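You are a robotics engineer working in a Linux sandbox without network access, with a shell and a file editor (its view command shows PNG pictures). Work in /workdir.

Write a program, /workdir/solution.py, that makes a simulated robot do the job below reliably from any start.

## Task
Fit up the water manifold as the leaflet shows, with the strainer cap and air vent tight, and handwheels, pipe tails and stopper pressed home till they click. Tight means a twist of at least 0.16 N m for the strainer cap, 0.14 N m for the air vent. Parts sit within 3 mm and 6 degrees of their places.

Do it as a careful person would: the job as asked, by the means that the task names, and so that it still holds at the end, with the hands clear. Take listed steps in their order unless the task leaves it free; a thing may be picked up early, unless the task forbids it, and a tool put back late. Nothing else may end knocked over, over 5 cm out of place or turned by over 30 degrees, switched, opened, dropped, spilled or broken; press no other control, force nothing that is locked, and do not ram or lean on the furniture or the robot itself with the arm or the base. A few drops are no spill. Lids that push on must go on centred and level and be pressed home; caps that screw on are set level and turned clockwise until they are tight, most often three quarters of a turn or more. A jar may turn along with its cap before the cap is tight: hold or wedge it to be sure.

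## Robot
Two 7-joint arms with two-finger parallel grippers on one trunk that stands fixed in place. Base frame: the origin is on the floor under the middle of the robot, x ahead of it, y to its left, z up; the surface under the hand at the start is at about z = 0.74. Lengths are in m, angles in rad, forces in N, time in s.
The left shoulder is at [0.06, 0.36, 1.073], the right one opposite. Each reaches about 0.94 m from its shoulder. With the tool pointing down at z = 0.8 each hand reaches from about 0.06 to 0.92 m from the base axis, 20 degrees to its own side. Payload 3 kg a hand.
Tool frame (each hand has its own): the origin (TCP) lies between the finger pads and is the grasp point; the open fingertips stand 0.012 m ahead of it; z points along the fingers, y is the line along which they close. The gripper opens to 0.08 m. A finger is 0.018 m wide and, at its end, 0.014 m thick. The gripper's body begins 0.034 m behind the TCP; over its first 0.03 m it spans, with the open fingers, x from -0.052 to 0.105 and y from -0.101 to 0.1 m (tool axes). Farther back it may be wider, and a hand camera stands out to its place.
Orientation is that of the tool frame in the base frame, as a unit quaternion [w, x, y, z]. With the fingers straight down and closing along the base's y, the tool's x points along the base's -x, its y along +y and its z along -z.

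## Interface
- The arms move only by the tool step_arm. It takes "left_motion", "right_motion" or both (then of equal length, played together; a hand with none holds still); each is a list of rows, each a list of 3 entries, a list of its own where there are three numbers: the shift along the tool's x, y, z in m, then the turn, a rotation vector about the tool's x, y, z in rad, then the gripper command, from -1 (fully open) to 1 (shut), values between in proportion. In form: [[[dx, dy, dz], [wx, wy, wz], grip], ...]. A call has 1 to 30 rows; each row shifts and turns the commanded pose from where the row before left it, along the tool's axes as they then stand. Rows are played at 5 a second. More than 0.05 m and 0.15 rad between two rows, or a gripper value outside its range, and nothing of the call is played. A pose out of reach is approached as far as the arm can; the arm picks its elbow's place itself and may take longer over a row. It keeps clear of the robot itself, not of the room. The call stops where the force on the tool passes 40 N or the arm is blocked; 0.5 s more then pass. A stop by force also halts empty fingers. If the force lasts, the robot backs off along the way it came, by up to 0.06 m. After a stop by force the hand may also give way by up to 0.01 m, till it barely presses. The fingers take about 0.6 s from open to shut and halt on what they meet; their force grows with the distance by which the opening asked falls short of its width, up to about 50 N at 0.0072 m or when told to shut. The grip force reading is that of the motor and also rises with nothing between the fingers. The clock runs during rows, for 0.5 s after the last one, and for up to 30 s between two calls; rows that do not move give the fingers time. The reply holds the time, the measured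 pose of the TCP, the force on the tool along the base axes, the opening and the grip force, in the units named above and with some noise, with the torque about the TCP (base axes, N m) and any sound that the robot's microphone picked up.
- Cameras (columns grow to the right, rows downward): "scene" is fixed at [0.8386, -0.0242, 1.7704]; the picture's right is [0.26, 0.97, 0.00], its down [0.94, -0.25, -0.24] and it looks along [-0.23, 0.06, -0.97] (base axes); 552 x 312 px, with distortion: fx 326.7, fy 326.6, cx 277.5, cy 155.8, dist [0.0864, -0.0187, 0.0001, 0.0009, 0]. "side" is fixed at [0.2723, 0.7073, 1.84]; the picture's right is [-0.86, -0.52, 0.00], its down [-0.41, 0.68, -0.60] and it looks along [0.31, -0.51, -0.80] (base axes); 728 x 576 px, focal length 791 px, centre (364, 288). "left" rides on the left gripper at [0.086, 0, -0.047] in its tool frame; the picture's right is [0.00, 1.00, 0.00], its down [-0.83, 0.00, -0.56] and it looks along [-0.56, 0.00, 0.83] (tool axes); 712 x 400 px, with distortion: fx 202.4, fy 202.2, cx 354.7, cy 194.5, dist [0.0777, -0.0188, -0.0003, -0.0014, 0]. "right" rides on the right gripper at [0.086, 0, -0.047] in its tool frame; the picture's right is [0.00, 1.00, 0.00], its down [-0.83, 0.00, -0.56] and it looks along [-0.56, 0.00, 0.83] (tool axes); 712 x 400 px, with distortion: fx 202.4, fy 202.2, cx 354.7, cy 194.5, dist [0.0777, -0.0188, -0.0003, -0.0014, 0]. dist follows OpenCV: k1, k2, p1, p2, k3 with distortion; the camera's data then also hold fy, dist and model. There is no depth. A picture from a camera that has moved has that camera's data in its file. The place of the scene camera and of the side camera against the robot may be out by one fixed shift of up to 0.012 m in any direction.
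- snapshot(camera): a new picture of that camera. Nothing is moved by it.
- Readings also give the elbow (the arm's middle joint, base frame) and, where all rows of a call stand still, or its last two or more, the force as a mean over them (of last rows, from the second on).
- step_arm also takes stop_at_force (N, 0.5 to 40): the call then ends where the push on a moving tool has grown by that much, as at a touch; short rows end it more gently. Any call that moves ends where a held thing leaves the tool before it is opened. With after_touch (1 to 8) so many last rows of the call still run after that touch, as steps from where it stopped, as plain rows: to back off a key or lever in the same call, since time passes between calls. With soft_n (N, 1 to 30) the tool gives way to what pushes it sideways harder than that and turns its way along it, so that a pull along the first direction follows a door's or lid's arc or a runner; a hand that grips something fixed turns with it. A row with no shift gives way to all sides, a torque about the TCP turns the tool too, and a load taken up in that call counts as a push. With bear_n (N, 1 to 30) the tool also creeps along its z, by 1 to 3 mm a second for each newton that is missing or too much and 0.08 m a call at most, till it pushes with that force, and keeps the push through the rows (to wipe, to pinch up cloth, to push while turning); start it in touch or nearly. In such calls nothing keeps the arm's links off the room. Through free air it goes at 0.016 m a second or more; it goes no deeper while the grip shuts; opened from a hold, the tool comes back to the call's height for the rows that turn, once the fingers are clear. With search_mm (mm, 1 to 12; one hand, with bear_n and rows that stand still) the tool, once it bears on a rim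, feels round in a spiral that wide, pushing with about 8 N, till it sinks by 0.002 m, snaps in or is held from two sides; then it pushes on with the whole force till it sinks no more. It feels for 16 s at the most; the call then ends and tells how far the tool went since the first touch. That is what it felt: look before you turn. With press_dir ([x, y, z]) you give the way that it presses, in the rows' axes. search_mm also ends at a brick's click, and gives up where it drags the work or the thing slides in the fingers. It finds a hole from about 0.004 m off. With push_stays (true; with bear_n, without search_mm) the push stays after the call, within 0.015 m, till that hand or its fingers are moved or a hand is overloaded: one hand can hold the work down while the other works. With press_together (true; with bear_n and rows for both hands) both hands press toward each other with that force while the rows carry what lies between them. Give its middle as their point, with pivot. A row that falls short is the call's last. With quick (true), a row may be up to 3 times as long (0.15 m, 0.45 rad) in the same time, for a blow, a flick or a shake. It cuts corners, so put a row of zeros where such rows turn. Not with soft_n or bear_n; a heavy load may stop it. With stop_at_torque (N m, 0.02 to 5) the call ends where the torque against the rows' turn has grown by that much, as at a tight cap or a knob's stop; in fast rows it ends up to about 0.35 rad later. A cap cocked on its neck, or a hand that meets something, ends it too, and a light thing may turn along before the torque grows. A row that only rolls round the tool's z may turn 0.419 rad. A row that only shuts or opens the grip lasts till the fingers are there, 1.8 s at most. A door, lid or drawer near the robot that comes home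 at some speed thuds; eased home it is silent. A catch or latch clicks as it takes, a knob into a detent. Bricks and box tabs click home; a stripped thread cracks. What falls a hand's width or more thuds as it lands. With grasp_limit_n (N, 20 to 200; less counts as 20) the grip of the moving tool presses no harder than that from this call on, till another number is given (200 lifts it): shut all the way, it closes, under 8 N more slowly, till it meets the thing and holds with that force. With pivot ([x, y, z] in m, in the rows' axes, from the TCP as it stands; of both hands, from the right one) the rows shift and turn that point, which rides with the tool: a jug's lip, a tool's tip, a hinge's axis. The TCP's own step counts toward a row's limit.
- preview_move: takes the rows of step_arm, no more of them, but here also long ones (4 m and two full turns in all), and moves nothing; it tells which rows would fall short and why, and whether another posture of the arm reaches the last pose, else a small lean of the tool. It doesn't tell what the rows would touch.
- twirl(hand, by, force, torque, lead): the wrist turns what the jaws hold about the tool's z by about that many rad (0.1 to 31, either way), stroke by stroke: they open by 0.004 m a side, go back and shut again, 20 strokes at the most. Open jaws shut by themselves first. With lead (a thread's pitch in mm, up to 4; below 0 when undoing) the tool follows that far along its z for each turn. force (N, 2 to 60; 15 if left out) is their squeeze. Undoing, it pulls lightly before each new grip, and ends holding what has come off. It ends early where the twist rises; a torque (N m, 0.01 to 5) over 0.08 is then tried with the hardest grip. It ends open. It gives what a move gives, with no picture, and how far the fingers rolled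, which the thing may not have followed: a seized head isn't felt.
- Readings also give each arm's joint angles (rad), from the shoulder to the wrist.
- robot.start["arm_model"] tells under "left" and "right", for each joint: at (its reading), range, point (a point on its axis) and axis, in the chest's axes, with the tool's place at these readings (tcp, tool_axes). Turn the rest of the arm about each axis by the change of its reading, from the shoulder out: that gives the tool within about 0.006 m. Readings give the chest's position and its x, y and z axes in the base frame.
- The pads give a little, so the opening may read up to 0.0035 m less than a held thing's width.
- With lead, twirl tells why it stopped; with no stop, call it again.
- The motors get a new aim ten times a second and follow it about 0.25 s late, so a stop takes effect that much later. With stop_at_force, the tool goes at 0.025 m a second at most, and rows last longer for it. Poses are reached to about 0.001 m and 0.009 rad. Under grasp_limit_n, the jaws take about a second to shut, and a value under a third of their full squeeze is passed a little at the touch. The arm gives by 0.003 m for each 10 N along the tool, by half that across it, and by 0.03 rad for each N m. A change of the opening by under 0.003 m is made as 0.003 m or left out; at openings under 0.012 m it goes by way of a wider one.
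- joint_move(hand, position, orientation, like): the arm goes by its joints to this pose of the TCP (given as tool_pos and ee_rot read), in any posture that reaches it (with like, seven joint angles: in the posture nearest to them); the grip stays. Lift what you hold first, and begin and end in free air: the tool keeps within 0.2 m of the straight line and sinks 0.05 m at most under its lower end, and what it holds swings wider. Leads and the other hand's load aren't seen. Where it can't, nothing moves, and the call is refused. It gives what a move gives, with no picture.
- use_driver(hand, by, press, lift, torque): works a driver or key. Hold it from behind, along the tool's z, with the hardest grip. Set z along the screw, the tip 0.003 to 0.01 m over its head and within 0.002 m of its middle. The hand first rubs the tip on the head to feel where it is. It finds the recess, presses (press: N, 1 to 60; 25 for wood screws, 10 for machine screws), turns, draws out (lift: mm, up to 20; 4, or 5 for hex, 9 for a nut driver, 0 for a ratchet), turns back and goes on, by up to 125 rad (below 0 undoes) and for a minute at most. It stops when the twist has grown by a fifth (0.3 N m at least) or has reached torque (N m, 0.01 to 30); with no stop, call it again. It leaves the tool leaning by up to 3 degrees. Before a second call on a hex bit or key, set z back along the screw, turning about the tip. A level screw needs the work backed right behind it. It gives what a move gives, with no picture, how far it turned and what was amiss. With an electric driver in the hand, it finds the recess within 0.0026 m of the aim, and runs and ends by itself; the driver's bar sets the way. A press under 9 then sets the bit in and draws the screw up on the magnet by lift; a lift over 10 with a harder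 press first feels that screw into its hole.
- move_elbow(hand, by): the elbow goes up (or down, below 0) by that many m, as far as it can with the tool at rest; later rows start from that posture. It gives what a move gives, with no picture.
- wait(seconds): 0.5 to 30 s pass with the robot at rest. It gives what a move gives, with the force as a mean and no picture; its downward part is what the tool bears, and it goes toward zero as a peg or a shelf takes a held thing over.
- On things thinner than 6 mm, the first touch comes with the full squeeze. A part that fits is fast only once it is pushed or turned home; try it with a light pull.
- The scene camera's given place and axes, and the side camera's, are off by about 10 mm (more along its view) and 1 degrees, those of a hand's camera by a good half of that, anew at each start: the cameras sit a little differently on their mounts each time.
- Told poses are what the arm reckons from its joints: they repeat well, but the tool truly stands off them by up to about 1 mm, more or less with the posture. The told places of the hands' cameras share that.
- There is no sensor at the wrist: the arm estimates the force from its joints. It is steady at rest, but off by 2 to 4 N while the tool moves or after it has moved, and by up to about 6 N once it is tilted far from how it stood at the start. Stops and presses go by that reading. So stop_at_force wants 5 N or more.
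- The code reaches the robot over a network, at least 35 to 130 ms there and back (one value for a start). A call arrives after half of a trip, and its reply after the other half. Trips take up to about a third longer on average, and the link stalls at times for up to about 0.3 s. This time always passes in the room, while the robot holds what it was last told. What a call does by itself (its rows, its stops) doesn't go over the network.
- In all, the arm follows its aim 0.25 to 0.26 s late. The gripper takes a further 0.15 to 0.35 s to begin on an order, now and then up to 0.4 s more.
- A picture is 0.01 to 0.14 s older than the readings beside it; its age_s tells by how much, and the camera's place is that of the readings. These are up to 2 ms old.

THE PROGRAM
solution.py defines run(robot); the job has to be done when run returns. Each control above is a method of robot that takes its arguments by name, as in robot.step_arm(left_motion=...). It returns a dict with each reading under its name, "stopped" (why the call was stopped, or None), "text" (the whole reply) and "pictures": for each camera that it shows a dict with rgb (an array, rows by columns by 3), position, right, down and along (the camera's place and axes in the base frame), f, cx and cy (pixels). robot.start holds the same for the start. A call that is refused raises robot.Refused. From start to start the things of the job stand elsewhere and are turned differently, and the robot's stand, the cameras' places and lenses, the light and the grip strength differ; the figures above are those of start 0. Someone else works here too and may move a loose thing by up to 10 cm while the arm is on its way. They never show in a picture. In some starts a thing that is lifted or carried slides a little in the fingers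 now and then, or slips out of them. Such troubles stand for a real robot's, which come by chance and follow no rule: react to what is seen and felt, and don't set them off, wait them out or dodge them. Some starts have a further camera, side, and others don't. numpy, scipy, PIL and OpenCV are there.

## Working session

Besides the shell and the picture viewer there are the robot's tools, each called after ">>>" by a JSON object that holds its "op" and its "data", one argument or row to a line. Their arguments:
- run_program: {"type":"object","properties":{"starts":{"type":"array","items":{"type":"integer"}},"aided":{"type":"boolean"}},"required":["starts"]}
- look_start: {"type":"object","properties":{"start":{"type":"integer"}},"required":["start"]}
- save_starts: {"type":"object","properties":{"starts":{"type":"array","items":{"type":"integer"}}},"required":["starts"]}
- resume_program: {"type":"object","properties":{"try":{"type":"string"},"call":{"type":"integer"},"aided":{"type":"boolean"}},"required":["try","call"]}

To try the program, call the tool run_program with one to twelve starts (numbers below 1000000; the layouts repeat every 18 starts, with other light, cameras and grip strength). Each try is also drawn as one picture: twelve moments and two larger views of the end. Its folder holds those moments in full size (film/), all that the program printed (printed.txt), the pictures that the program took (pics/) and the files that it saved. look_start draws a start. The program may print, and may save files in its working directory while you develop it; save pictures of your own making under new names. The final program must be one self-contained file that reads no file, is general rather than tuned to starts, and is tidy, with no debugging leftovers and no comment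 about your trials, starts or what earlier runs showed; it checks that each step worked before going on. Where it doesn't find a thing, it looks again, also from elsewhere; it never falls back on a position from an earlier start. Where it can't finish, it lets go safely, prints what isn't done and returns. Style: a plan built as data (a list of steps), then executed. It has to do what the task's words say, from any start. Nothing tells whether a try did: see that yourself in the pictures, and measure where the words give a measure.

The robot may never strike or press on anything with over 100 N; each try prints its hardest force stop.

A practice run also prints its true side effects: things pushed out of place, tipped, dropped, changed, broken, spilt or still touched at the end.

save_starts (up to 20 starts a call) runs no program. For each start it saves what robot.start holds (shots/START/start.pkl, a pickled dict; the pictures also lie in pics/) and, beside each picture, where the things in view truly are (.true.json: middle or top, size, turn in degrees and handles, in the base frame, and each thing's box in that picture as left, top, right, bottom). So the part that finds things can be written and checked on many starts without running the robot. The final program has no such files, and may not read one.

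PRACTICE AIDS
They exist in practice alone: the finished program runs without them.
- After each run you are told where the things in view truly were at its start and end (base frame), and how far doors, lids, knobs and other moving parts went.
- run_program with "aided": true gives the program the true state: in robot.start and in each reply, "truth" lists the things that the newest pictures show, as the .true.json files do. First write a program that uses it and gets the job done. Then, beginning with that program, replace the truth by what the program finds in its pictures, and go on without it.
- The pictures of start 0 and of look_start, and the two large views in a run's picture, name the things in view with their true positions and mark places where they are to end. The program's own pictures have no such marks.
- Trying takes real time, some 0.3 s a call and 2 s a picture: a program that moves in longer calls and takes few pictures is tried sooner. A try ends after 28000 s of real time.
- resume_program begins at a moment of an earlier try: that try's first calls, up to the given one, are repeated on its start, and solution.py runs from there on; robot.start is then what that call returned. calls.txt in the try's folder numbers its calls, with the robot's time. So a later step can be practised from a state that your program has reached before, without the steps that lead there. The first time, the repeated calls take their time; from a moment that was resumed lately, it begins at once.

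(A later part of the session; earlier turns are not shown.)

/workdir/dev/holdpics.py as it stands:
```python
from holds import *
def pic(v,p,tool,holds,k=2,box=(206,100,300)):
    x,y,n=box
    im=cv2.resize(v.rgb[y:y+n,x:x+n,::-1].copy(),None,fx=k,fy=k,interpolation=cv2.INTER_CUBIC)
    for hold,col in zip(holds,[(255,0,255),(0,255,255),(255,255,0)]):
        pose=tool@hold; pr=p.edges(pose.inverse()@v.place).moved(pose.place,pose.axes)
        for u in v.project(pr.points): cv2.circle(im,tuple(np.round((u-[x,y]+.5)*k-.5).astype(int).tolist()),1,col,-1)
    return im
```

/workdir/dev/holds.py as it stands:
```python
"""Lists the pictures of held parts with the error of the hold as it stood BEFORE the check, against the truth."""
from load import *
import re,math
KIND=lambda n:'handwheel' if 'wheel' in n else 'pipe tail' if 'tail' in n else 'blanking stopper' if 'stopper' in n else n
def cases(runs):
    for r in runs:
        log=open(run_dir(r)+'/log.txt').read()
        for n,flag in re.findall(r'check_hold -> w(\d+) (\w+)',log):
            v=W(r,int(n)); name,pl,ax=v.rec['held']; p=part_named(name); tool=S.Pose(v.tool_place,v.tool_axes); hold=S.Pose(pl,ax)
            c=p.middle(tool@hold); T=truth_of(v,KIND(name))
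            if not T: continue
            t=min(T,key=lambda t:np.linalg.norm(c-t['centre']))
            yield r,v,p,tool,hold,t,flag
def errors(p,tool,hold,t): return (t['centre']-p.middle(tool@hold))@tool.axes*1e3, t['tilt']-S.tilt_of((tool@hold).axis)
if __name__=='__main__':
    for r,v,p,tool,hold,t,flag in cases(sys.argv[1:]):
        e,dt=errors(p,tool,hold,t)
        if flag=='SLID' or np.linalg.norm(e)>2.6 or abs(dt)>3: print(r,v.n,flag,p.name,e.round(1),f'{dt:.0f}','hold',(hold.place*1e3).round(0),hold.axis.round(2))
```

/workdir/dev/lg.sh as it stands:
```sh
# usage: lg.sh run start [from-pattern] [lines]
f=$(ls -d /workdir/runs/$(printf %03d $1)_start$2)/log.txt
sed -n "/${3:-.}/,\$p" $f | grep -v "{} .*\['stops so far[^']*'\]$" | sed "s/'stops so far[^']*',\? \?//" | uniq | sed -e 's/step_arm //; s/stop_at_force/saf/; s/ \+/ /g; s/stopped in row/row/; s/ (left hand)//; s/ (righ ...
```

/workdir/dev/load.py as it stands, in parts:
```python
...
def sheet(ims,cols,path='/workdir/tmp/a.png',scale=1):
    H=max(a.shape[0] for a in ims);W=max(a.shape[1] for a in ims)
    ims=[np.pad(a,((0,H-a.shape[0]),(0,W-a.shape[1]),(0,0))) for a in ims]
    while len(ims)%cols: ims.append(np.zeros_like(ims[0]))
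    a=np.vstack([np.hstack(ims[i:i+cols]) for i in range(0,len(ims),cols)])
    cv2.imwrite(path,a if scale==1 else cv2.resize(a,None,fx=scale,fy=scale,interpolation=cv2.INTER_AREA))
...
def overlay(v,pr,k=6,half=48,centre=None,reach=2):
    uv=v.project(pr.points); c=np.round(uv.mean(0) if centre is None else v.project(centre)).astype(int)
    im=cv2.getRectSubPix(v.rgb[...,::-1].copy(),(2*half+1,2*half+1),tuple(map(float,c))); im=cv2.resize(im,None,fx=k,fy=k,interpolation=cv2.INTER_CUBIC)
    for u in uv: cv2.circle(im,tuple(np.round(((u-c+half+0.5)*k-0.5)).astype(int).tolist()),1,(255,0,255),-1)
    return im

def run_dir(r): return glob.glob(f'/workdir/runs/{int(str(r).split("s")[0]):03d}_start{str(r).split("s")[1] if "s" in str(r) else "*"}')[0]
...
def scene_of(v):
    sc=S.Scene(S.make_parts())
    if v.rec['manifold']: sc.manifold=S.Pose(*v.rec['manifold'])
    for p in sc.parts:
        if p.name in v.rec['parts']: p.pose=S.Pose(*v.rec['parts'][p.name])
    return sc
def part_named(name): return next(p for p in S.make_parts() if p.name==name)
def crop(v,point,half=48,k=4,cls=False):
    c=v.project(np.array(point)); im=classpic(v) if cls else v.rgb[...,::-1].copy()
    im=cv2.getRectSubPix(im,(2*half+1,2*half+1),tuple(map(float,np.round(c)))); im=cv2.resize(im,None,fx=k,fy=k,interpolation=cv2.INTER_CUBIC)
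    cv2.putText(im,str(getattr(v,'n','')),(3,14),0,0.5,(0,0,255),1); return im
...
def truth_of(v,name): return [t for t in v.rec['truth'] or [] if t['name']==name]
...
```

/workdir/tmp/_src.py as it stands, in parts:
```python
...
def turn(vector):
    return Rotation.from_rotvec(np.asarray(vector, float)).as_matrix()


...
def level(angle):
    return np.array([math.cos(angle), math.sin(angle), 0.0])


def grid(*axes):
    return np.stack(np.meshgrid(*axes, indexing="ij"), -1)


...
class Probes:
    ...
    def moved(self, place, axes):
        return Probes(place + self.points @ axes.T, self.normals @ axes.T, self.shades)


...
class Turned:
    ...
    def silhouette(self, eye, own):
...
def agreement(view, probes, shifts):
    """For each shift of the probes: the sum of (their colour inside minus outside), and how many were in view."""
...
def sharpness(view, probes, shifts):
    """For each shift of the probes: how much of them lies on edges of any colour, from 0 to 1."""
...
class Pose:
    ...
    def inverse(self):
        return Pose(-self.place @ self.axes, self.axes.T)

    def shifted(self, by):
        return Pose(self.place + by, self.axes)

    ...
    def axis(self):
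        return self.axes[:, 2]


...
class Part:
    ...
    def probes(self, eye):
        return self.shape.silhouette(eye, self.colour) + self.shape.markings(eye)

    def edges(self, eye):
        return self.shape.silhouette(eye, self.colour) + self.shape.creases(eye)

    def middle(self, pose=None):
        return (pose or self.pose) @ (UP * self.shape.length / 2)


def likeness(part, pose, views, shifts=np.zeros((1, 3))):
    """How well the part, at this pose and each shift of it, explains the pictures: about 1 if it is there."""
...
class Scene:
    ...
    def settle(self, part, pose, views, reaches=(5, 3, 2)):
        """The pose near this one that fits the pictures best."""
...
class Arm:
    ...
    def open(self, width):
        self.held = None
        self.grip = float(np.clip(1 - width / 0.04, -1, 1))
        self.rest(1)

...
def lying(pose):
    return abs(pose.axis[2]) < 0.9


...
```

View /workdir/tmp/a.png

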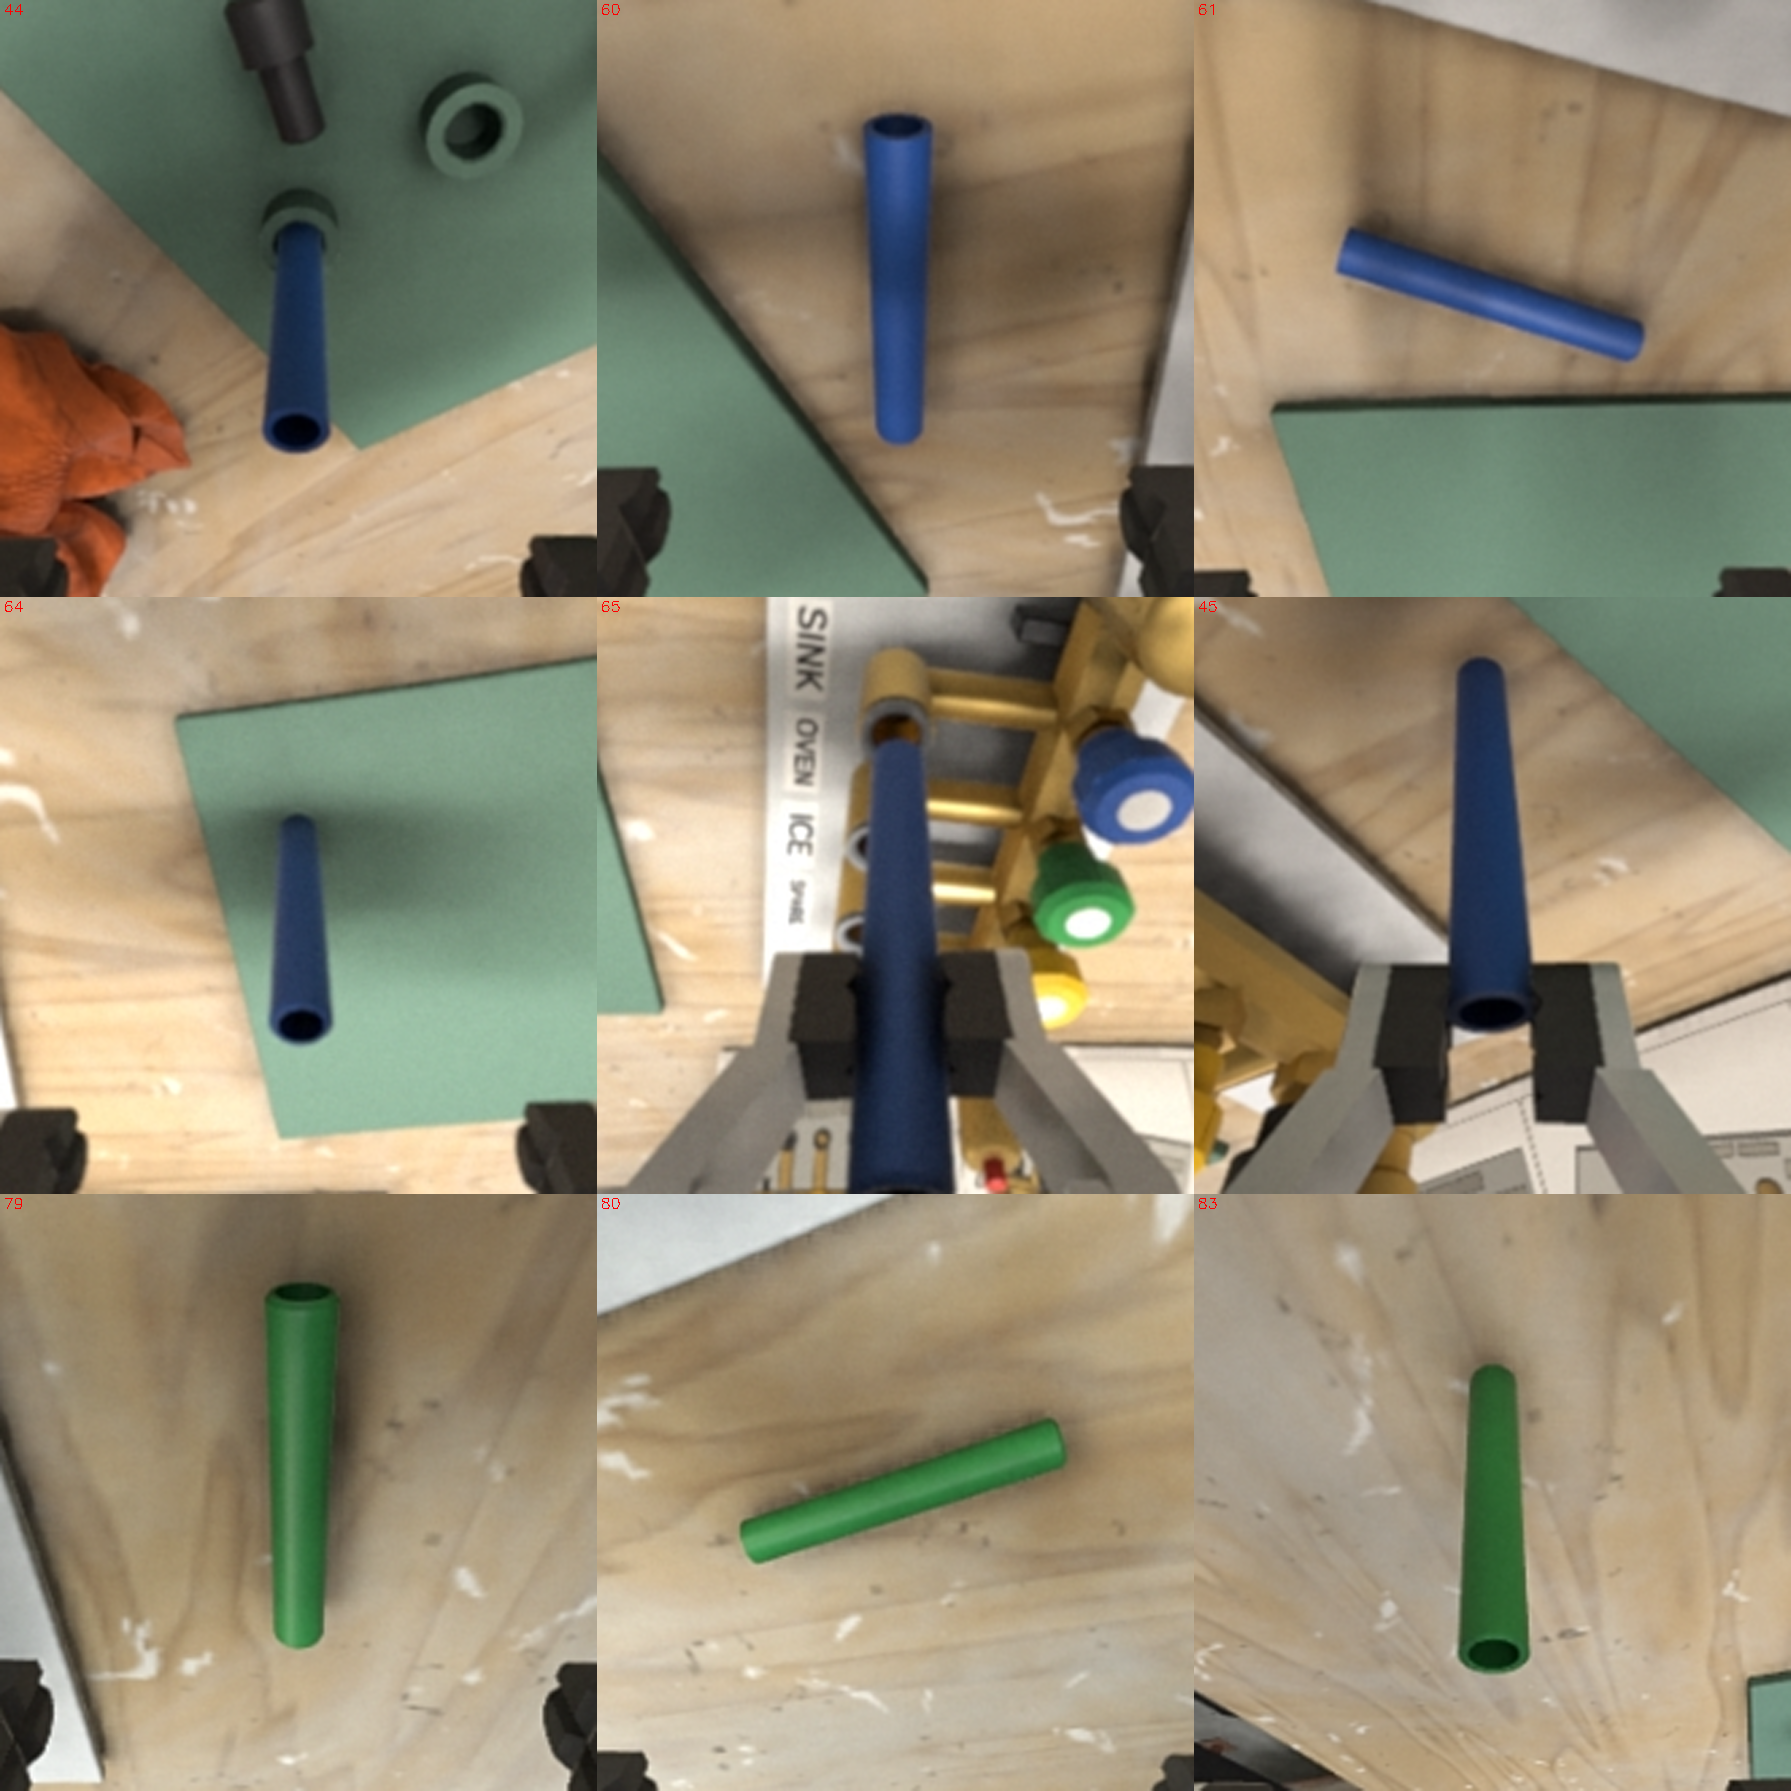

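```bash
cd /workdir/dev && cat > bench_hold.py <<'E'
from holdpics import *
RUNS=['18s36','18s37','18s39','18s43','18s47','18s50','18s52','18s53']
def clean():
    for r,v,p,tool,hold,t,flag in cases(RUNS):
        e,dt=errors(p,tool,hold,t)
        if np.linalg.norm(e*[1,0,1])<1.7 and min(abs(dt),abs(abs(dt)-180))<=2.5 or ('tail' in p.name and np.linalg.norm(e*[1,0,1])<1.3): yield r,v,p,tool,hold,t
E
python - <<'E'
from bench_hold import *
import collections
MM=1e-3
shifts=S.grid(np.arange(-8,9)*MM,[0.0],np.arange(-8,28)*MM).reshape(-1,3)
here=abs(shifts).max(1)<1.5*MM
rows=collections.defaultdict(list)
t0=time.time()
for r,v,p,tool,hold,t in clean():
    res=[]
    for lean in np.radians(np.arange(-24,25,4)):
        pose=tool@S.Pose(np.zeros(3),S.turn([0,lean,0]))@hold
        eye=pose.inverse()@v.place
        sh=S.sharpness(v,p.edges(eye).moved(pose.place,pose.axes),shifts@tool.axes.T)
        a=S.agreement(v,p.shape.silhouette(eye,p.colour).moved(pose.place,pose.axes),shifts@tool.axes.T); co=a[0]/(a[1]+10)
        res.append((sh,co))
    res=np.array(res)
    far=np.ones(res.shape[::2],bool); far[5:8]=abs(shifts).max(1)>2.5*MM
    key=KIND(p.name)+('/'+p.colour if 'wheel' in p.name or 'tail' in p.name else '')+(' up' if hold.axis[2]<-0.85 else ' give')
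    rows[key].append([(s[6][here].max(),s[far].max()) for s in (res[:,0],res[:,1],res[:,0]+0.5*res[:,1])])
for k,x in sorted(rows.items()):
    x=np.array(x); d=x[...,1]-x[...,0]
    print(f'{k:32s} n={len(x):2d} sharp now {x[:,0,0].min():.2f}-{np.median(x[:,0,0]):.2f} gain max {d[:,0].max():+.2f} | colour now {x[:,1,0].min():.2f}-{np.median(x[:,1,0]):.2f} gain max {d[:,1].max():+.2f} | both gain med {np.median(d[:,2]):+.2f} max {d[:,2].max():+.2f}')
print(time.time()-t0)
E
```

```text
air vent give                    n= 8 sharp now 0.25-0.34 gain max +0.15 | colour now 0.17-0.29 gain max +0.60 | both gain med +0.04 max +0.29
air vent up                      n=13 sharp now 0.42-0.47 gain max +0.02 | colour now 0.68-0.79 gain max +0.04 | both gain med -0.01 max +0.00
blanking stopper give            n= 8 sharp now 0.30-0.32 gain max +0.15 | colour now 0.00-0.34 gain max +0.41 | both gain med +0.14 max +0.21
blanking stopper up              n=25 sharp now 0.29-0.48 gain max +0.07 | colour now 0.50-0.58 gain max +0.09 | both gain med +0.02 max +0.06
handwheel/black up               n= 7 sharp now 0.47-0.49 gain max +0.01 | colour now 0.67-0.68 gain max +0.06 | both gain med -0.03 max +0.01
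handwheel/blue give              n= 2 sharp now 0.54-0.55 gain max -0.00 | colour now 0.79-0.81 gain max +0.02 | both gain med +0.00 max +0.00
handwheel/blue up                n=10 sharp now 0.40-0.52 gain max +0.01 | colour now 0.59-0.64 gain max +0.11 | both gain med -0.05 max +0.01
handwheel/green up               n= 9 sharp now 0.40-0.47 gain max -0.00 | colour now 0.46-0.70 gain max +0.05 | both gain med -0.01 max -0.00
handwheel/yellow give            n= 3 sharp now 0.46-0.48 gain max +0.04 | colour now 0.59-0.70 gain max +0.04 | both gain med -0.04 max +0.04
handwheel/yellow up              n= 8 sharp now 0.39-0.46 gain max +0.02 | colour now 0.29-0.46 gain max +0.11 | both gain med -0.01 max +0.02
pipe tail/blue up                n= 7 sharp now 0.33-0.38 gain max +0.12 | colour now 0.61-0.68 gain max +0.16 | both gain med +0.05 max +0.20
pipe tail/green give             n= 2 sharp now 0.38-0.41 gain max -0.01 | colour now 0.61-0.63 gain max +0.01 | both gain med -0.09 max -0.05
pipe tail/green up               n= 6 sharp now 0.31-0.50 gain max +0.09 | colour now 0.54-0.72 gain max +0.29 | both gain med +0.07 max +0.22
pipe tail/yellow up              n= 2 sharp now 0.48-0.50 gain max +0.06 | colour now 0.66-0.67 gain max +0.03 | both gain med +0.03 max +0.07
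strainer cap up                  n=10 sharp now 0.31-0.39 gain max +0.07 | colour now 0.38-0.50 gain max +0.22 | both gain med +0.04 max +0.06
strainer up                      n=11 sharp now 0.35-0.45 gain max +0.06 | colour now 0.43-0.46 gain max +0.12 | both gain med -0.00 max +0.04
53.244521379470825
```

```bash
cd /workdir/dev && W=175 bash lg.sh 18 36 "=== stopper" 200 | grep -v "survey\|handing\|put_down\|hand_over" | sed -n 5,62p
```

```text
[396|987] check_hold -> w88 SLID hold [ 5.87 -0. 8.05] z[-0.98 0. 0.17] T [ 0.44 4.79 -2.45] tilt 45
[398|990] check_hold -> w89 ok hold [ 5.87 -0. 8.05] z[-0.98 0. 0.17] T [-0.17 4.55 -1.06] tilt 35
[402|1000] . left {'saf': 10} [530.1 27.3 905.1] F [3.4, -0.1, 0.1] o 0.0376 []
[409|1017] check_hold -> w90 SLID hold [-1.29 0. 42.98] z[ 0.03 0. -1. ] T [ 4.09 2.68 -3.53] tilt 10
[411|1020] check_hold -> w91 ok hold [-1.29 0. 42.98] z[ 0.03 0. -1. ] T [ 3.98 2.69 -3.74] tilt 9
[413|1023] . left {'saf': 5} [600.4 1.5 779.9] F [1.1, -0.5, -0.9] o 0.0205 ['row 7 FORCE']
[418|1038] confirm -> w92 True [598.45 -0.79 740. ] T [-0.55 -0.79 0.5 ] tilt 0
[418|1038] take left stopper [598.5 -0.8 777. ] yaw -120 tilt 10.0 cost 2.2 w 22/38
[421|1050] . left {'saf': 9} [598.6 -1.2 776.7] F [0.3, -1.8, -0.1] o 0.0376 []
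[425|1056] check_hold -> w93 ok hold [ 6.96 -0. 36.03] z[-0.17 0. -0.99] T [-0.13 -0.74 -0.32] tilt 1
[425|1056] mm -> w93 0.76 [769.87 -13.28] yaw 97.51
[428|1060] . left {'saf': 6} [796. 66.3 839.8] F [1.7, -0.5, -0.6] o 0.0205 ['row 4 FORCE']
[428|1060] depth -> 1.6 lateral [ 0.31 -0.42] [795.2 65.8 839.6] yaw -50 tilt 10.2
[429|1064] . left {'bear_n': 8, 'search_mm': 3} [795.6 67. 822.3] F [1.0, -0.1, 0.8] o 0.0205 ['the left tool went since the first touch: [-0.0004, 0.0005, -0.0176]', 'row 2: 
[429|1064] depth -> 19.1 lateral [-0.2 0.41] [794.8 66.5 822.1] yaw -50 tilt 10.0
[430|1065] . left {'saf': 6} [795.6 67. 822.3] F [1.0, -0.3, -0.3] o 0.0205 ['row 3 FORCE']
[430|1065] depth -> 19.1 lateral [-0.2 0.41] [794.8 66.5 822.1] yaw -50 tilt 10.0
[431|1067] . left {'saf': 25} [795.9 66.9 822.2] F [-2.8, 0.6, 3.7] o 0.0205 ['row 9 FORCE']
[431|1067] depth -> 19.2 lateral [0. 0.27] [795.1 66.4 822. ] yaw -50 tilt 9.9
[432|1070] . left {'saf': 36} [796. 66.5 821.9] F [-14.3, 4.9, 26.7] o 0.0205 []
[434|1074] . left {'saf': 8} [796.2 66.4 821.8] F [-5.1, 1.6, 8.7] o 0.0205 []
Fitting the stopper: the stopper did not click; trying again.
[437|1079] check_hold -> w94 ok hold [ 6.96 -0. 36.03] z[-0.17 0. -0.99] T [ 0.32 -0.73 -0.34] tilt 2
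[439|1082] . left {'saf': 5} [768.9 228.1 784.8] F [0.8, 0.1, 0.7] o 0.0205 ['row 5 FORCE']
[475|1145] fit ==================== stopper
[480|1169] confirm -> w109 True [767.68 228.86 747.99] T [-0.32 -1.14 0.49] tilt 0
[480|1169] take left stopper [767.7 228.9 785. ] yaw 40 tilt 10.0 cost 2.3 w 22/38
[483|1179] . left {'saf': 9} [768. 230. 784.6] F [0.2, -0.7, 0.0] o 0.038 []
[487|1186] check_hold -> w110 ok hold [ 6.44 -0. 35.88] z[-0.17 0. -0.98] T [ 0.11 -0.59 0.47] tilt 0
[487|1186] mm -> w110 0.76 [770.15 -13.38] yaw 97.49
[490|1190] . left {'saf': 6} [794.9 67.1 822. ] F [2.1, -0.8, 0.8] o 0.0205 ['row 10 FORCE']
[490|1190] depth -> 18.8 lateral [-0.37 -0.04] [794.6 66.5 822.1] yaw -52 tilt 10.2
[491|1193] . left {'saf': 25} [795.8 67.4 821.9] F [-0.5, 0.5, 2.8] o 0.0205 ['row 9 FORCE']
[491|1193] depth -> 18.9 lateral [0.43 0.22] [795.5 66.8 822. ] yaw -52 tilt 10.2
[492|1195] . left {'saf': 36} [796.2 66.4 820.4] F [-11.0, 2.3, 24.4] o 0.0205 []
[494|1199] . left {'saf': 8} [796.4 66.3 820.7] F [-1.3, -0.3, 6.3] o 0.0209 []
Fitting the stopper: the stopper did not click; trying again.
[497|1204] check_hold -> w111 ok hold [ 6.44 -0. 35.88] z[-0.17 0. -0.98] T [ 0. -1.7 -1.17] tilt 3
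[499|1207] . left {'saf': 5} [768.7 228.4 783.7] F [0.6, -0.7, -0.1] o 0.0209 ['row 6 FORCE']
[535|1270] fit ==================== stopper
[540|1293] confirm -> w126 True [767.29 229.97 747.98] T [ 0.29 -1.03 0.48] tilt 0
[540|1293] take left stopper [767.3 230. 785. ] yaw 40 tilt 10.0 cost 2.3 w 22/38
[543|1302] . left {'saf': 9} [767.3 231.3 785.7] F [0.1, 0.2, 0.7] o 0.0372 []
[547|1309] check_hold -> w127 ok hold [ 6.35 0. 36.73] z[-0.17 -0. -0.99] T [-0.45 -0.92 0.68] tilt 0
[547|1309] mm -> w127 0.75 [770. -13.47] yaw 97.46
[550|1314] . left {'saf': 6} [795.5 67.2 823. ] F [0.6, -1.1, -0.2] o 0.0205 ['row 10 FORCE']
[550|1314] depth -> 18.7 lateral [0.36 0.08] [795.1 66.5 823.1] yaw -52 tilt 9.9
[551|1317] . left {'saf': 25} [795.8 67.3 823. ] F [-2.5, -0.8, 2.2] o 0.0205 ['row 9 FORCE']
[551|1317] depth -> 18.7 lateral [0.59 0.21] [795.4 66.6 823.1] yaw -52 tilt 9.8
[552|1319] . left {'saf': 36} [796. 66.8 822.5] F [-14.5, 3.1, 24.9] o 0.0205 []
[554|1323] . left {'saf': 8} [796. 66.7 822.8] F [-3.3, -0.2, 7.2] o 0.0205 []
Fitting the stopper: the stopper did not click; trying again.
[557|1328] check_hold -> w128 ok hold [ 6.35 0. 36.73] z[-0.17 -0. -0.99] T [ 0.02 -1.28 0.11] tilt 2
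[559|1332] . left {'saf': 5} [769.4 228.3 785.6] F [1.3, -1.1, 0.1] o 0.0205 ['row 6 FORCE']
[595|1394] fit ==================== stopper
[600|1419] confirm -> w143 True [768. 228.94 748.01] T [-0. -1.06 0.51] tilt 0
[600|1419] take left stopper [768. 228.9 785. ] yaw 40 tilt 10.0 cost 2.3 w 22/38
[603|1429] . left {'saf': 9} [768. 230.4 785.2] F [-0.6, -0.8, 0.3] o 0.0376 []
```

```bash
cd /workdir/dev && cat > presses.py <<'E'
import re,sys,glob
for d in sorted(glob.glob(f'/workdir/runs/{int(sys.argv[1]):03d}_start*')):
    out=[];cur=None
    for l in open(d+'/log.txt'):
        m=re.search(r'fit =+ (.*)',l)
        if m: name=m.group(1); name=name[0]+('W' if 'wheel' in name else 'T' if 'tail' in name else name[:4]); cur=None
        m=re.search(r"stop_at_force': (2[05]|3[0-9]|40)\}.* F \[(\S+), (\S+), (\S+)\]",l)
        if m:
            if cur is None: cur=[name]; out.append(cur)
            cur.append(f"{m.group(1)}:{float(m.group(4)):.0f}"+('s' if 'FORCE' in l or 'limit' in l else '')+('!' if 'heard' in l else ''))
    print(d[-7:],' | '.join(' '.join(c) for c in out))
E
python presses.py 18; W=175 bash lg.sh 18 50 "=== green hand" 200 | grep -v "survey\|handing\|put_down\|hand_over" | sed -n 1,22p;  W=175 bash lg.sh 18 52 "=== green hand" 200 | grep -v "survey\|handing\|put_down\|hand_over" | sed -n 1,22p
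```

```text
start36 bW 25:3s! | gW 25:3s! | yW 25:2s! | bW 25:-0s! | bT 25:19 36:3s! | gT 25:22 36:2s | gT 25:19! | sstop 25:4s 36:27 | sstop 25:3s 36:24 | sstop 25:2s 36:25 | sstop 25:3s 36:24 | sstop 25:4s 36:26
start37 bW 25:-0s 36:33! | gW 25:5s 36:30! | yW 25:1s! | bW 25:3s! | bT 25:26 36:4s | bT 25:23 36:3s | bT 25:1s 36:25 | bT 25:26 36:4s | bT 25:0s 36:25
start39 
start43 aair  30:1 | bW 25:2s! | gW 25:3s 36:29! | yW 25:5s 36:30! | bW 25:3s 36:26! | bT 25:3s! | gT 25:2s! | yT 25:3s! | sstop 25:2s!
start47 bW 25:22 36:4s! | gW 25:24! | yW 25:23! | bW 25:23 36:5s! | bT 25:21! | gT 25:-0s! | sstop 25:2s! | yT 25:3s!
start50 bW 25:-1s! | gW 25:0s 36:28 | gW 25:1s 36:1s! | bW 25:2s 36:25! | yW 25:2s 36:30! | bT 25:-0s! | gT 25:1s! | sstop 25:2s 36:26 | sstop 25:2s 36:30 | sstop 25:2s 36:30 | sstop 25:3s 36:31 | sstop 25:3s 36:31 | sstop 25:3s 36:33! | yT 25:4s!
start52 bW 25:-1s! | gW 25:2s 36:27 | gW 25:5s 36:27! | yW 25:1s! | bW 25:0s! | bT 25:2s! | gT 25:24 36:3s | gT 25:22 36:3s! | sstop 25:1s! | yT 25:1s!
start53 sstra 30:0 | gW 25:2s! | yW 25:-1s! | bW 25:1s 36:32! | bW 25:0s! | bT 25:21! | gT 25:-0s! | sstop 25:3s 36:30! | yT 25:1s 36:26 | yT 25:-0s!
[196|570] fit ==================== green handwheel
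[199|576] confirm -> w49 True [659.48 267.36 747.99] T [-0.52 -0.64 0.64] tilt 0
[199|576] take left green handwheel [659.5 267.4 771. ] yaw -160 tilt 0.0 cost 1.0 w 32/48
[202|587] . left {'saf': 9} [661.1 266.9 771.3] F [1.4, 0.7, -0.2] o 0.0475 []
[206|593] check_hold -> w50 ok hold [ 0.18 -0. 23.78] z[ 0. 0. -1.] T [-1.64 -1.39 -0.04] tilt 0
[206|593] mm -> w50 0.79 [ 626.23 -146.93] yaw -7.37
[209|598] . left {'saf': 6} [ 612.1 -109.3 826.8] F [0.3, 0.7, 0.4] o 0.0305 ['row 6 FORCE']
[209|598] depth -> 9.0 lateral [-0.13 0.28] [ 610.6 -109.6 827.3] yaw -161 tilt 0.5
[210|600] . left {'saf': 25} [ 612.3 -109.3 826.7] F [0.1, 1.6, 0.4] o 0.0305 ['row 8 FORCE']
[210|600] depth -> 9.1 lateral [0.07 0.28] [ 610.8 -109.6 827.2] yaw -161 tilt 0.5
[211|603] . left {'saf': 36} [ 612.5 -109.3 826.3] F [-8.6, 10.8, 27.9] o 0.0305 []
[213|607] . left {'saf': 8} [ 612.4 -109.3 826.7] F [-0.7, 2.6, 3.6] o 0.0305 []
Fitting the green handwheel: the green handwheel did not click; trying again.
[216|612] check_hold -> w51 ok hold [ 0.18 -0. 23.78] z[ 0. 0. -1.] T [-1.32 -1.36 -0.08] tilt 0
[218|616] . left {'saf': 5} [626. 24.3 763.3] F [1.5, 0.1, -0.3] o 0.0305 ['row 5 FORCE']
[254|683] fit ==================== green handwheel
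[257|707] confirm -> w66 True [625.12 26.16 739.89] T [-0.88 1.16 0.54] tilt 0
[257|707] take right green handwheel [625.1 26.2 762.9] yaw -40 tilt 0.0 cost 0.7 w 32/48
[260|719] . right {'saf': 9} [624.8 25.7 762.6] F [1.1, -1.2, -0.2] o 0.0478 []
[264|725] check_hold -> w67 ok hold [-0.15 0. 23.11] z[-0. -0. -1.] T [-0.23 1.34 0.3 ] tilt 0
[264|725] mm -> w67 0.72 [ 627.36 -144.33] yaw -7.29
[267|730] . right {'saf': 6} [ 611.8 -107.5 826.2] F [1.2, -1.3, -0.4] o 0.0305 ['row 6 FORCE']
[259|769] fit ==================== green handwheel
[264|784] confirm -> w72 True [770.78 280.94 747.96] T [ 0.78 -0.06 0.61] tilt 0
[264|784] take left green handwheel [770.8 280.9 771. ] yaw -0 tilt 0.0 cost 0.8 w 32/48
[267|794] . left {'saf': 9} [770.4 281.5 770.5] F [1.1, 1.6, 0.9] o 0.048 []
[271|801] check_hold -> w73 ok hold [ 0.58 -0. 23.15] z[ 0. 0. -1.] T [ 0.87 -0.73 -0.11] tilt 0
[271|801] mm -> w73 0.57 [745.56 2.28] yaw 92.55
[274|805] . left {'saf': 6} [711. -19.3 833.7] F [-1.4, 1.0, -0.2] o 0.0307 ['row 4 FORCE']
[274|805] depth -> 1.5 lateral [ 0.39 -0.23] [712.1 -19.9 834.2] yaw -51 tilt 0.2
[275|808] . left {'bear_n': 8, 'search_mm': 3} [710.3 -19. 825.7] F [-0.4, 1.5, 1.8] o 0.0307 ['the left tool went since the first touch: [-0.0006, 0.0001, -0.008]', 'row 2: i
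[275|808] depth -> 9.5 lateral [-0.33 0.03] [711.4 -19.6 826.2] yaw -52 tilt 0.3
[276|810] . left {'saf': 25} [710.4 -19.5 825.7] F [0.5, 1.5, 2.2] o 0.0307 ['row 8 FORCE']
[276|810] depth -> 9.5 lateral [-0.23 -0.47] [711.5 -20.1 826.2] yaw -52 tilt 0.3
[277|813] . left {'saf': 36} [710.7 -20. 825. ] F [-9.9, 7.9, 26.6] o 0.0307 []
[278|814] . left {} [710.1 -19.5 824.2] F [-7.9, 5.1, 13.5] o 0.0307 ['heard: snap']
[279|817] . left {'saf': 8} [710. -19.4 824.2] F [-2.4, 1.6, 2.7] o 0.0307 []
Fitting the green handwheel: the green handwheel did not click; trying again.
[280|818] . left {} [711. -20. 854.1] F [-0.1, 1.3, -0.4] o 0.0307 ['heard: pop']
[282|822] check_hold -> w74 SLID hold [ 2.2 0. 23.05] z[-0.07 0. -1. ] T [ 0.63 0.05 -0.07] tilt 4
[284|826] check_hold -> w75 ok hold [ 2.2 0. 23.05] z[-0.07 0. -1. ] T [ 0.6 -0.27 -0.27] tilt 2
[286|830] . left {'saf': 5} [ 575.4 -107.9 762.6] F [0.2, 0.2, 0.7] o 0.0307 ['row 6 FORCE']
[322|894] fit ==================== green handwheel
[327|928] confirm -> w90 True [ 576.03 -107.98 739.92] T [1.03 0.02 0.57] tilt 0
```

```bash
cd /workdir/dev && W=220 bash lg.sh 18 39 "survey ->" 8; python - <<'E'
from holdpics import *
ims=[]
for n in (14,15,16):
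    v=W('18s39',n); p=part_named('strainer'); pose=S.Pose(*v.rec['parts']['strainer'])
    print(n,v.hand,[ (t['centre'],t['tilt']) for t in truth_of(v,'strainer')], p.middle(pose), pose.axis, S.likeness(p,pose,[v]))
    ims+= [overlay(v,p.probes(pose.inverse()@v.place).moved(pose.place,pose.axes),k=4,half=70)]
for n in (14,15,16):
    v=W('18s39',n); ims.append(crop(v,p.middle(pose),half=70,k=4,cls=True))
sheet(ims,3)
E
```

```text
[34|52] survey -> manifold [600.67 -12.2 740. ] strainer [694.0, 344.0, 776.0]; strainer cap [700.0, 281.0, 763.0]; air vent [754.0, 319.0, 762.0]; stopper [632.0, -319.0, 759.0]; blue handwheel [598.0, 397.0, 761.0]; gr
[34|52] fit ==================== strainer
[43|101] confirm -> w16 None None 
Fitting the strainer: the strainer is no longer where it was; trying again.
[45|104] survey 
[77|161] survey -> manifold [600.59 -12.22 740. ] strainer [694.0, 344.0, 776.0]; strainer cap [700.0, 281.0, 763.0]; air vent [754.0, 319.0, 762.0]; stopper [632.0, -319.0, 759.0]; blue handwheel [598.0, 397.0, 761.0]; 
[77|161] fit ==================== strainer
[86|204] confirm -> w33 None None 
14 left [([0.693, 0.343, 0.776], 0)] [0.694 0.344 0.776] [0. 0. 1.] [0.18]
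15 left [([0.693, 0.343, 0.776], 0)] [0.694 0.344 0.776] [0. 0. 1.] [0.399]
16 left [([0.693, 0.343, 0.776], 0)] [0.694 0.344 0.776] [0. 0. 1.] [0.503]
```

View /workdir/tmp/a.png

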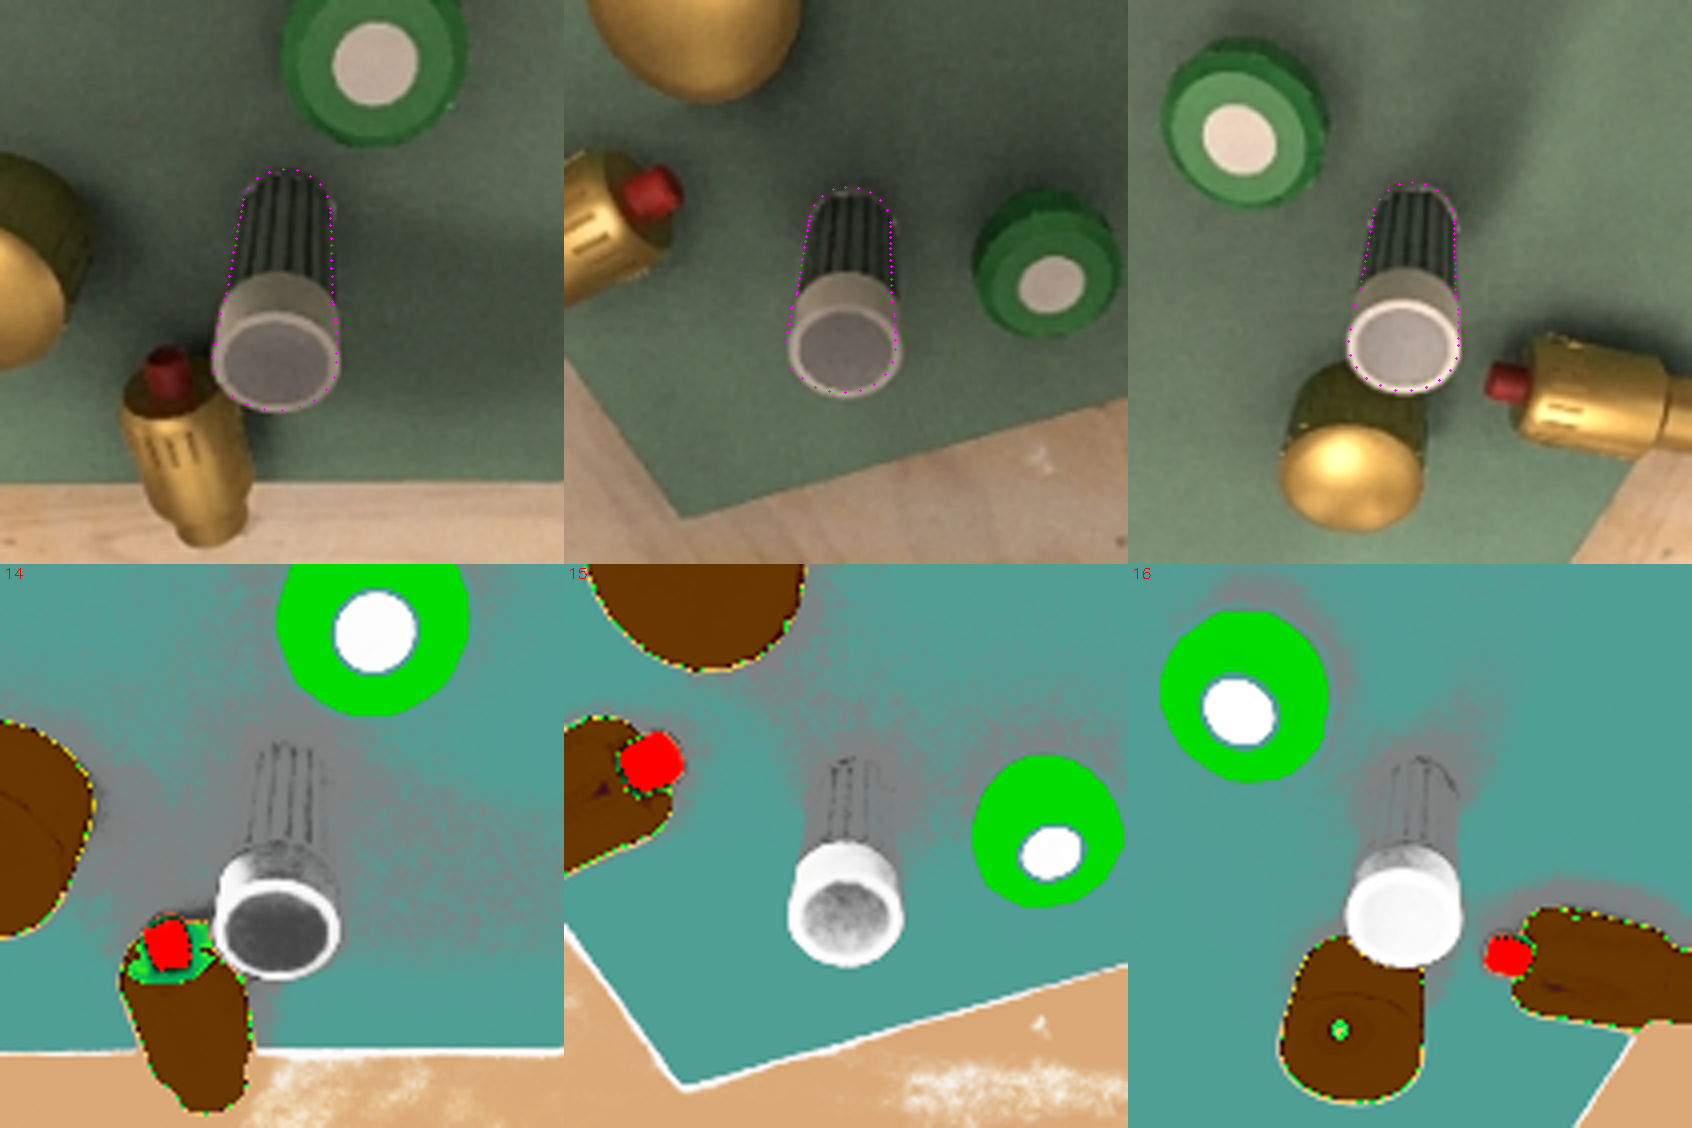

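```bash
cd /workdir/dev && cat > bench_confirm.py <<'E'
from bench_hold import *
import collections
def confirms(runs):
    for r in runs:
        name=None
        for l in open(run_dir(r)+'/log.txt'):
            m=re.search(r'fit =+ (.*)',l)
            if m: name=m.group(1)
            m=re.search(r'confirm -> w(\d+) (\w+)',l)
            if m:
                v=W(r,int(m.group(1)))
                if name not in v.rec['parts']: continue
                p=part_named(name); pose=S.Pose(*v.rec['parts'][name]); T=truth_of(v,KIND(name))
                if T and min(np.linalg.norm(p.middle(pose)-t['centre']) for t in T)<0.005: yield r,v,p,pose,m.group(2)
if __name__=='__main__':
    rows=collections.defaultdict(list); rng=np.random.default_rng(0)
    def sharp(p,pose,v): return S.sharpness(v,p.edges(pose.inverse()@v.place).moved(pose.place,pose.axes),np.zeros((1,3)))[0]
    for r,v,p,pose,flag in confirms(RUNS):
        sc=scene_of(v); z=pose.place[2]
        sc.ground=lambda pts,z0=(pose@p.shape.skin)[:,2].min(): z0
        q=sc.settle(p,pose,[v],(8,4,2)); pos=S.likeness(p,q,[v])[0],sharp(p,q,v)
        neg=[]
        for k in range(6):
            q2=sc.settle(p,pose.shifted(S.level(rng.uniform(0,6.28))*rng.uniform(0.012,0.09)),[v],(8,4,2))
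            if np.linalg.norm(q2.place-q.place)>0.004: neg.append((S.likeness(p,q2,[v])[0],sharp(p,q2,v)))
        neg=np.array(neg)
        rows[KIND(p.name)+(' lying' if S.lying(pose) else '')].append([*pos,sum(pos),*neg.max(0),neg.sum(1).max()])
    for k,x in sorted(rows.items()):
        x=np.array(x); print(f'{k:26s} n={len(x):2d} pos min',x[:,:3].min(0),'med',np.median(x[:,:3],0),'neg max',x[:,3:].max(0),'neg sum top',np.sort(x[:,5])[-4:])
E
python bench_confirm.py
```

```text
air vent                   n= 7 pos min [0.866 0.441 1.315] med [0.874 0.453 1.325] neg max [0.208 0.141 0.323] neg sum top [0.178 0.209 0.255 0.323]
air vent lying             n=12 pos min [0.614 0.273 0.984] med [0.921 0.325 1.233] neg max [0.485 0.332 0.817] neg sum top [0.339 0.443 0.489 0.817]
blanking stopper           n=15 pos min [0.494 0.486 1.06 ] med [0.687 0.561 1.234] neg max [0.16  0.103 0.263] neg sum top [0.176 0.195 0.202 0.263]
blanking stopper lying     n= 9 pos min [0.578 0.332 0.917] med [0.619 0.394 1.002] neg max [0.586 0.362 0.947] neg sum top [0.397 0.542 0.608 0.947]
handwheel                  n=37 pos min [0.676 0.375 1.215] med [1.1   0.516 1.552] neg max [0.304 0.594 0.751] neg sum top [0.185 0.197 0.529 0.751]
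pipe tail                  n=27 pos min [0.625 0.473 1.175] med [0.917 0.538 1.453] neg max [0.885 0.522 1.388] neg sum top [0.709 0.858 1.345 1.388]
pipe tail lying            n= 3 pos min [0.949 0.552 1.501] med [0.957 0.561 1.518] neg max [0.739 0.356 1.094] neg sum top [0.745 0.957 1.094]
strainer                   n=14 pos min [0.484 0.393 0.996] med [0.555 0.495 1.033] neg max [0.176 0.182 0.358] neg sum top [0.19  0.213 0.214 0.358]
strainer cap               n=10 pos min [0.905 0.494 1.43 ] med [0.947 0.548 1.489] neg max [0.399 0.146 0.544] neg sum top [0.079 0.085 0.119 0.544]
```

```bash
cd /workdir/dev && W=190 bash lg.sh 18 47 "=== air" 14; echo; W=190 bash lg.sh 18 50 "=== air" 9; echo;  W=190 bash lg.sh 18 52 "=== strainer" 40 | grep -v "mm ->"
```

```text
[72|260] fit ==================== air vent
[78|276] confirm -> w21 True [844.48 128.46 752.47] z[0.86 0.51 0.02] T [-0.51 -1.14 -1.06] tilt 90
[78|276] take left air vent [866.5 146.1 757.5] yaw 121 tilt 40.0 cost 6.7 w 56/72
[81|286] . left {'saf': 9} [865.3 146.7 756.5] F [2.2, 0.3, -0.2] o 0.0717 []
[83|288] put_down left for left
[85|293] check_hold -> w22 ok hold [ 0.38 28.01 6.32] z[ 0.01 -1. -0.01] T [ 0.86 -0.28 -0.63] tilt 90
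[87|296] . left {'saf': 5} [779.6 408.3 758.7] F [1.4, 0.1, 2.5] o 0.0556 ['row 6 FORCE']
[89|298] put_down -> [780.5 408.7 819.6] yaw 60 tilt 0.1
[98|316] confirm -> w26 False [749.95 410.94 754.4 ] z[ 0.87 -0.5 -0.03] T [ 0.26 -0.94 -0.39] tilt 90
[103|329] confirm -> w28 True [750.31 411.04 754.15] z[ 0.87 -0.49 -0.03] T [ 0.71 -0.67 -0.57] tilt 90
[103|329] take left air vent [765.3 402.6 762.3] yaw -29 tilt 1.5 cost 1.9 w 28/44
[106|336] . left {'saf': 9} [764.2 402.5 762.6] F [-0.4, -1.9, 0.8] o 0.0437 []
[108|339] . left {} [764. 402.8 793.1] F [1.2, -0.8, -0.4] o 0.0 ['row 3: the held thing left the tool; the commanded pose is now the measured one']
Fitting the air vent: the air vent is no longer between the fingers; trying again.

[71|226] fit ==================== air vent
[76|235] confirm -> w21 True [739.36 331.38 754.37] z[-0.72 0.69 -0.01] T [-0.79 -1.18 0.18] tilt 90
[76|235] take left air vent [719.2 350.8 754.2] yaw -44 tilt 0.0 cost 0.5 w 28/44
[79|243] . left {'saf': 9} [720.5 350.8 760.4] F [1.4, 0.6, 0.8] o 0.0435 ['row 3 FORCE']
Fitting the air vent: the fingers met something on the way down to the air vent; trying again.
[81|245] survey 
[113|305] survey -> manifold [ 626.92 -144.56 740. ] air vent [719.0, 351.0, 753.0]; stopper [713.0, -388.0, 759.0]; blue handwheel [812.0, 34.0, 754.0]; green handwheel [659.0, 268.0, 761.0
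[113|305] fit ==================== air vent
[120|339] confirm -> w37 True [739.74 331.39 754.71] z[-0.72 0.69 -0.01] T [-0.54 -1.3 0.52] tilt 90

[34|54] fit ==================== strainer
[39|95] confirm -> w14 True [746.81 359.71 748.13] T [ 1.81 -1.29 0.13] tilt 0
[39|95] take left strainer [746.8 359.7 805.1] yaw -60 tilt 10.0 cost 2.5 w 21/37
[42|104] . left {'saf': 9} [746.2 360.9 804.7] F [-0.8, 0.7, 1.6] o 0.037 []
[46|111] check_hold -> w15 ok hold [ 9.74 0. 56. ] z[-0.17 -0. -0.98] T [ 1.51 -0.11 0.45] tilt 2
[54|133] check_hold -> w19 ok hold [ 9.74 0. 56. ] z[-0.17 -0. -0.98] T [ 1.02 -0.18 -0.4 ] tilt 1
[62|154] check_hold -> w23 ok hold [ 9.74 0. 56. ] z[-0.17 -0. -0.98] T [ 1.32 0.08 -0.32] tilt 1
[70|176] check_hold -> w27 ok hold [ 9.74 0. 56. ] z[-0.17 -0. -0.98] T [ 1.07 -0.6 -0.13] tilt 0
[78|198] check_hold -> w31 ok hold [ 9.74 0. 56. ] z[-0.17 -0. -0.98] T [ 1.86 -0.52 0.04] tilt 1
Fitting the strainer: the strainer did not find its seat; trying again.
[85|215] put_down left for left
[87|219] check_hold -> w35 ok hold [ 9.74 0. 56. ] z[-0.17 -0. -0.98] T [ 0.61 -0.39 0.37] tilt 0
[89|222] . left {'saf': 5} [551.5 -11.5 796.7] F [-0.8, 0.0, 1.5] o 0.0197 ['row 5 FORCE']
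[91|225] put_down -> [552.1 -11.9 857.7] yaw -180 tilt 10.1
[93|227] survey 
[126|291] survey -> manifold [743.99 2.53 740. ] strainer [552.0, -9.0, 768.0]; strainer cap [664.0, 236.0, 763.0]; air vent [715.0, 534.0, 754.0]; stopper [656.0, -329.0, 759.0]; blue handw
[126|291] fit ==================== strainer
[129|320] confirm -> w50 True [552.08 -10.63 740.16] T [0.08 0.37 0.16] tilt 0
[129|320] take right strainer [552.1 -10.6 797.2] yaw -30 tilt 0.0 cost 1.2 w 21/37
[132|330] . right {'saf': 9} [552.8 -9.3 796.9] F [0.0, 1.0, 0.6] o 0.0367 []
[136|335] check_hold -> w51 ok hold [ 0.1 -0. 56.78] z[-0. 0. -1.] T [ 0.28 -0.17 -0.55] tilt 1
[139|342] . right {'saf': 6} [ 714.5 -117.9 820.8] F [-2.1, 0.1, 0.3] o 0.0197 ['row 16 FORCE']
[139|342] depth -> 40.0 lateral [ 0.41 -0.32] [ 714.4 -118.7 820.7] yaw -32 tilt 0.1
[143|346] see_in_seat -> w52 rise 0.9 T [0.17 0.51 0.92] tilt 0
[143|346] fit ==================== strainer cap
[148|361] confirm -> w53 True [663.38 236.48 747.72] T [0.38 0.48 0.22] tilt 0
[148|361] take left strainer cap [663.4 236.5 770.7] yaw -30 tilt 0.0 cost 0.5 w 38/54
[151|368] . left {'saf': 9} [662.1 236.6 769.9] F [-0.5, 1.3, 0.9] o 0.0538 []
[153|371] put_down left for right
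[155|376] check_hold -> w54 ok hold [-0.31 0. 22.66] z[ 0. -0. -1.] T [ 0.13 -0.22 -0.17] tilt 0
[157|379] . left {'saf': 5} [574.4 -47.5 762.1] F [-0.8, 1.9, 1.7] o 0.0372 ['row 5 FORCE']
[159|381] put_down -> [576.1 -48. 822.3] yaw -20 tilt 0.1
[164|395] confirm -> w55 True [574.36 -47.58 739.76] z[-0. 0. 1.] T [-1.66 0.43 0.26] tilt 0
```

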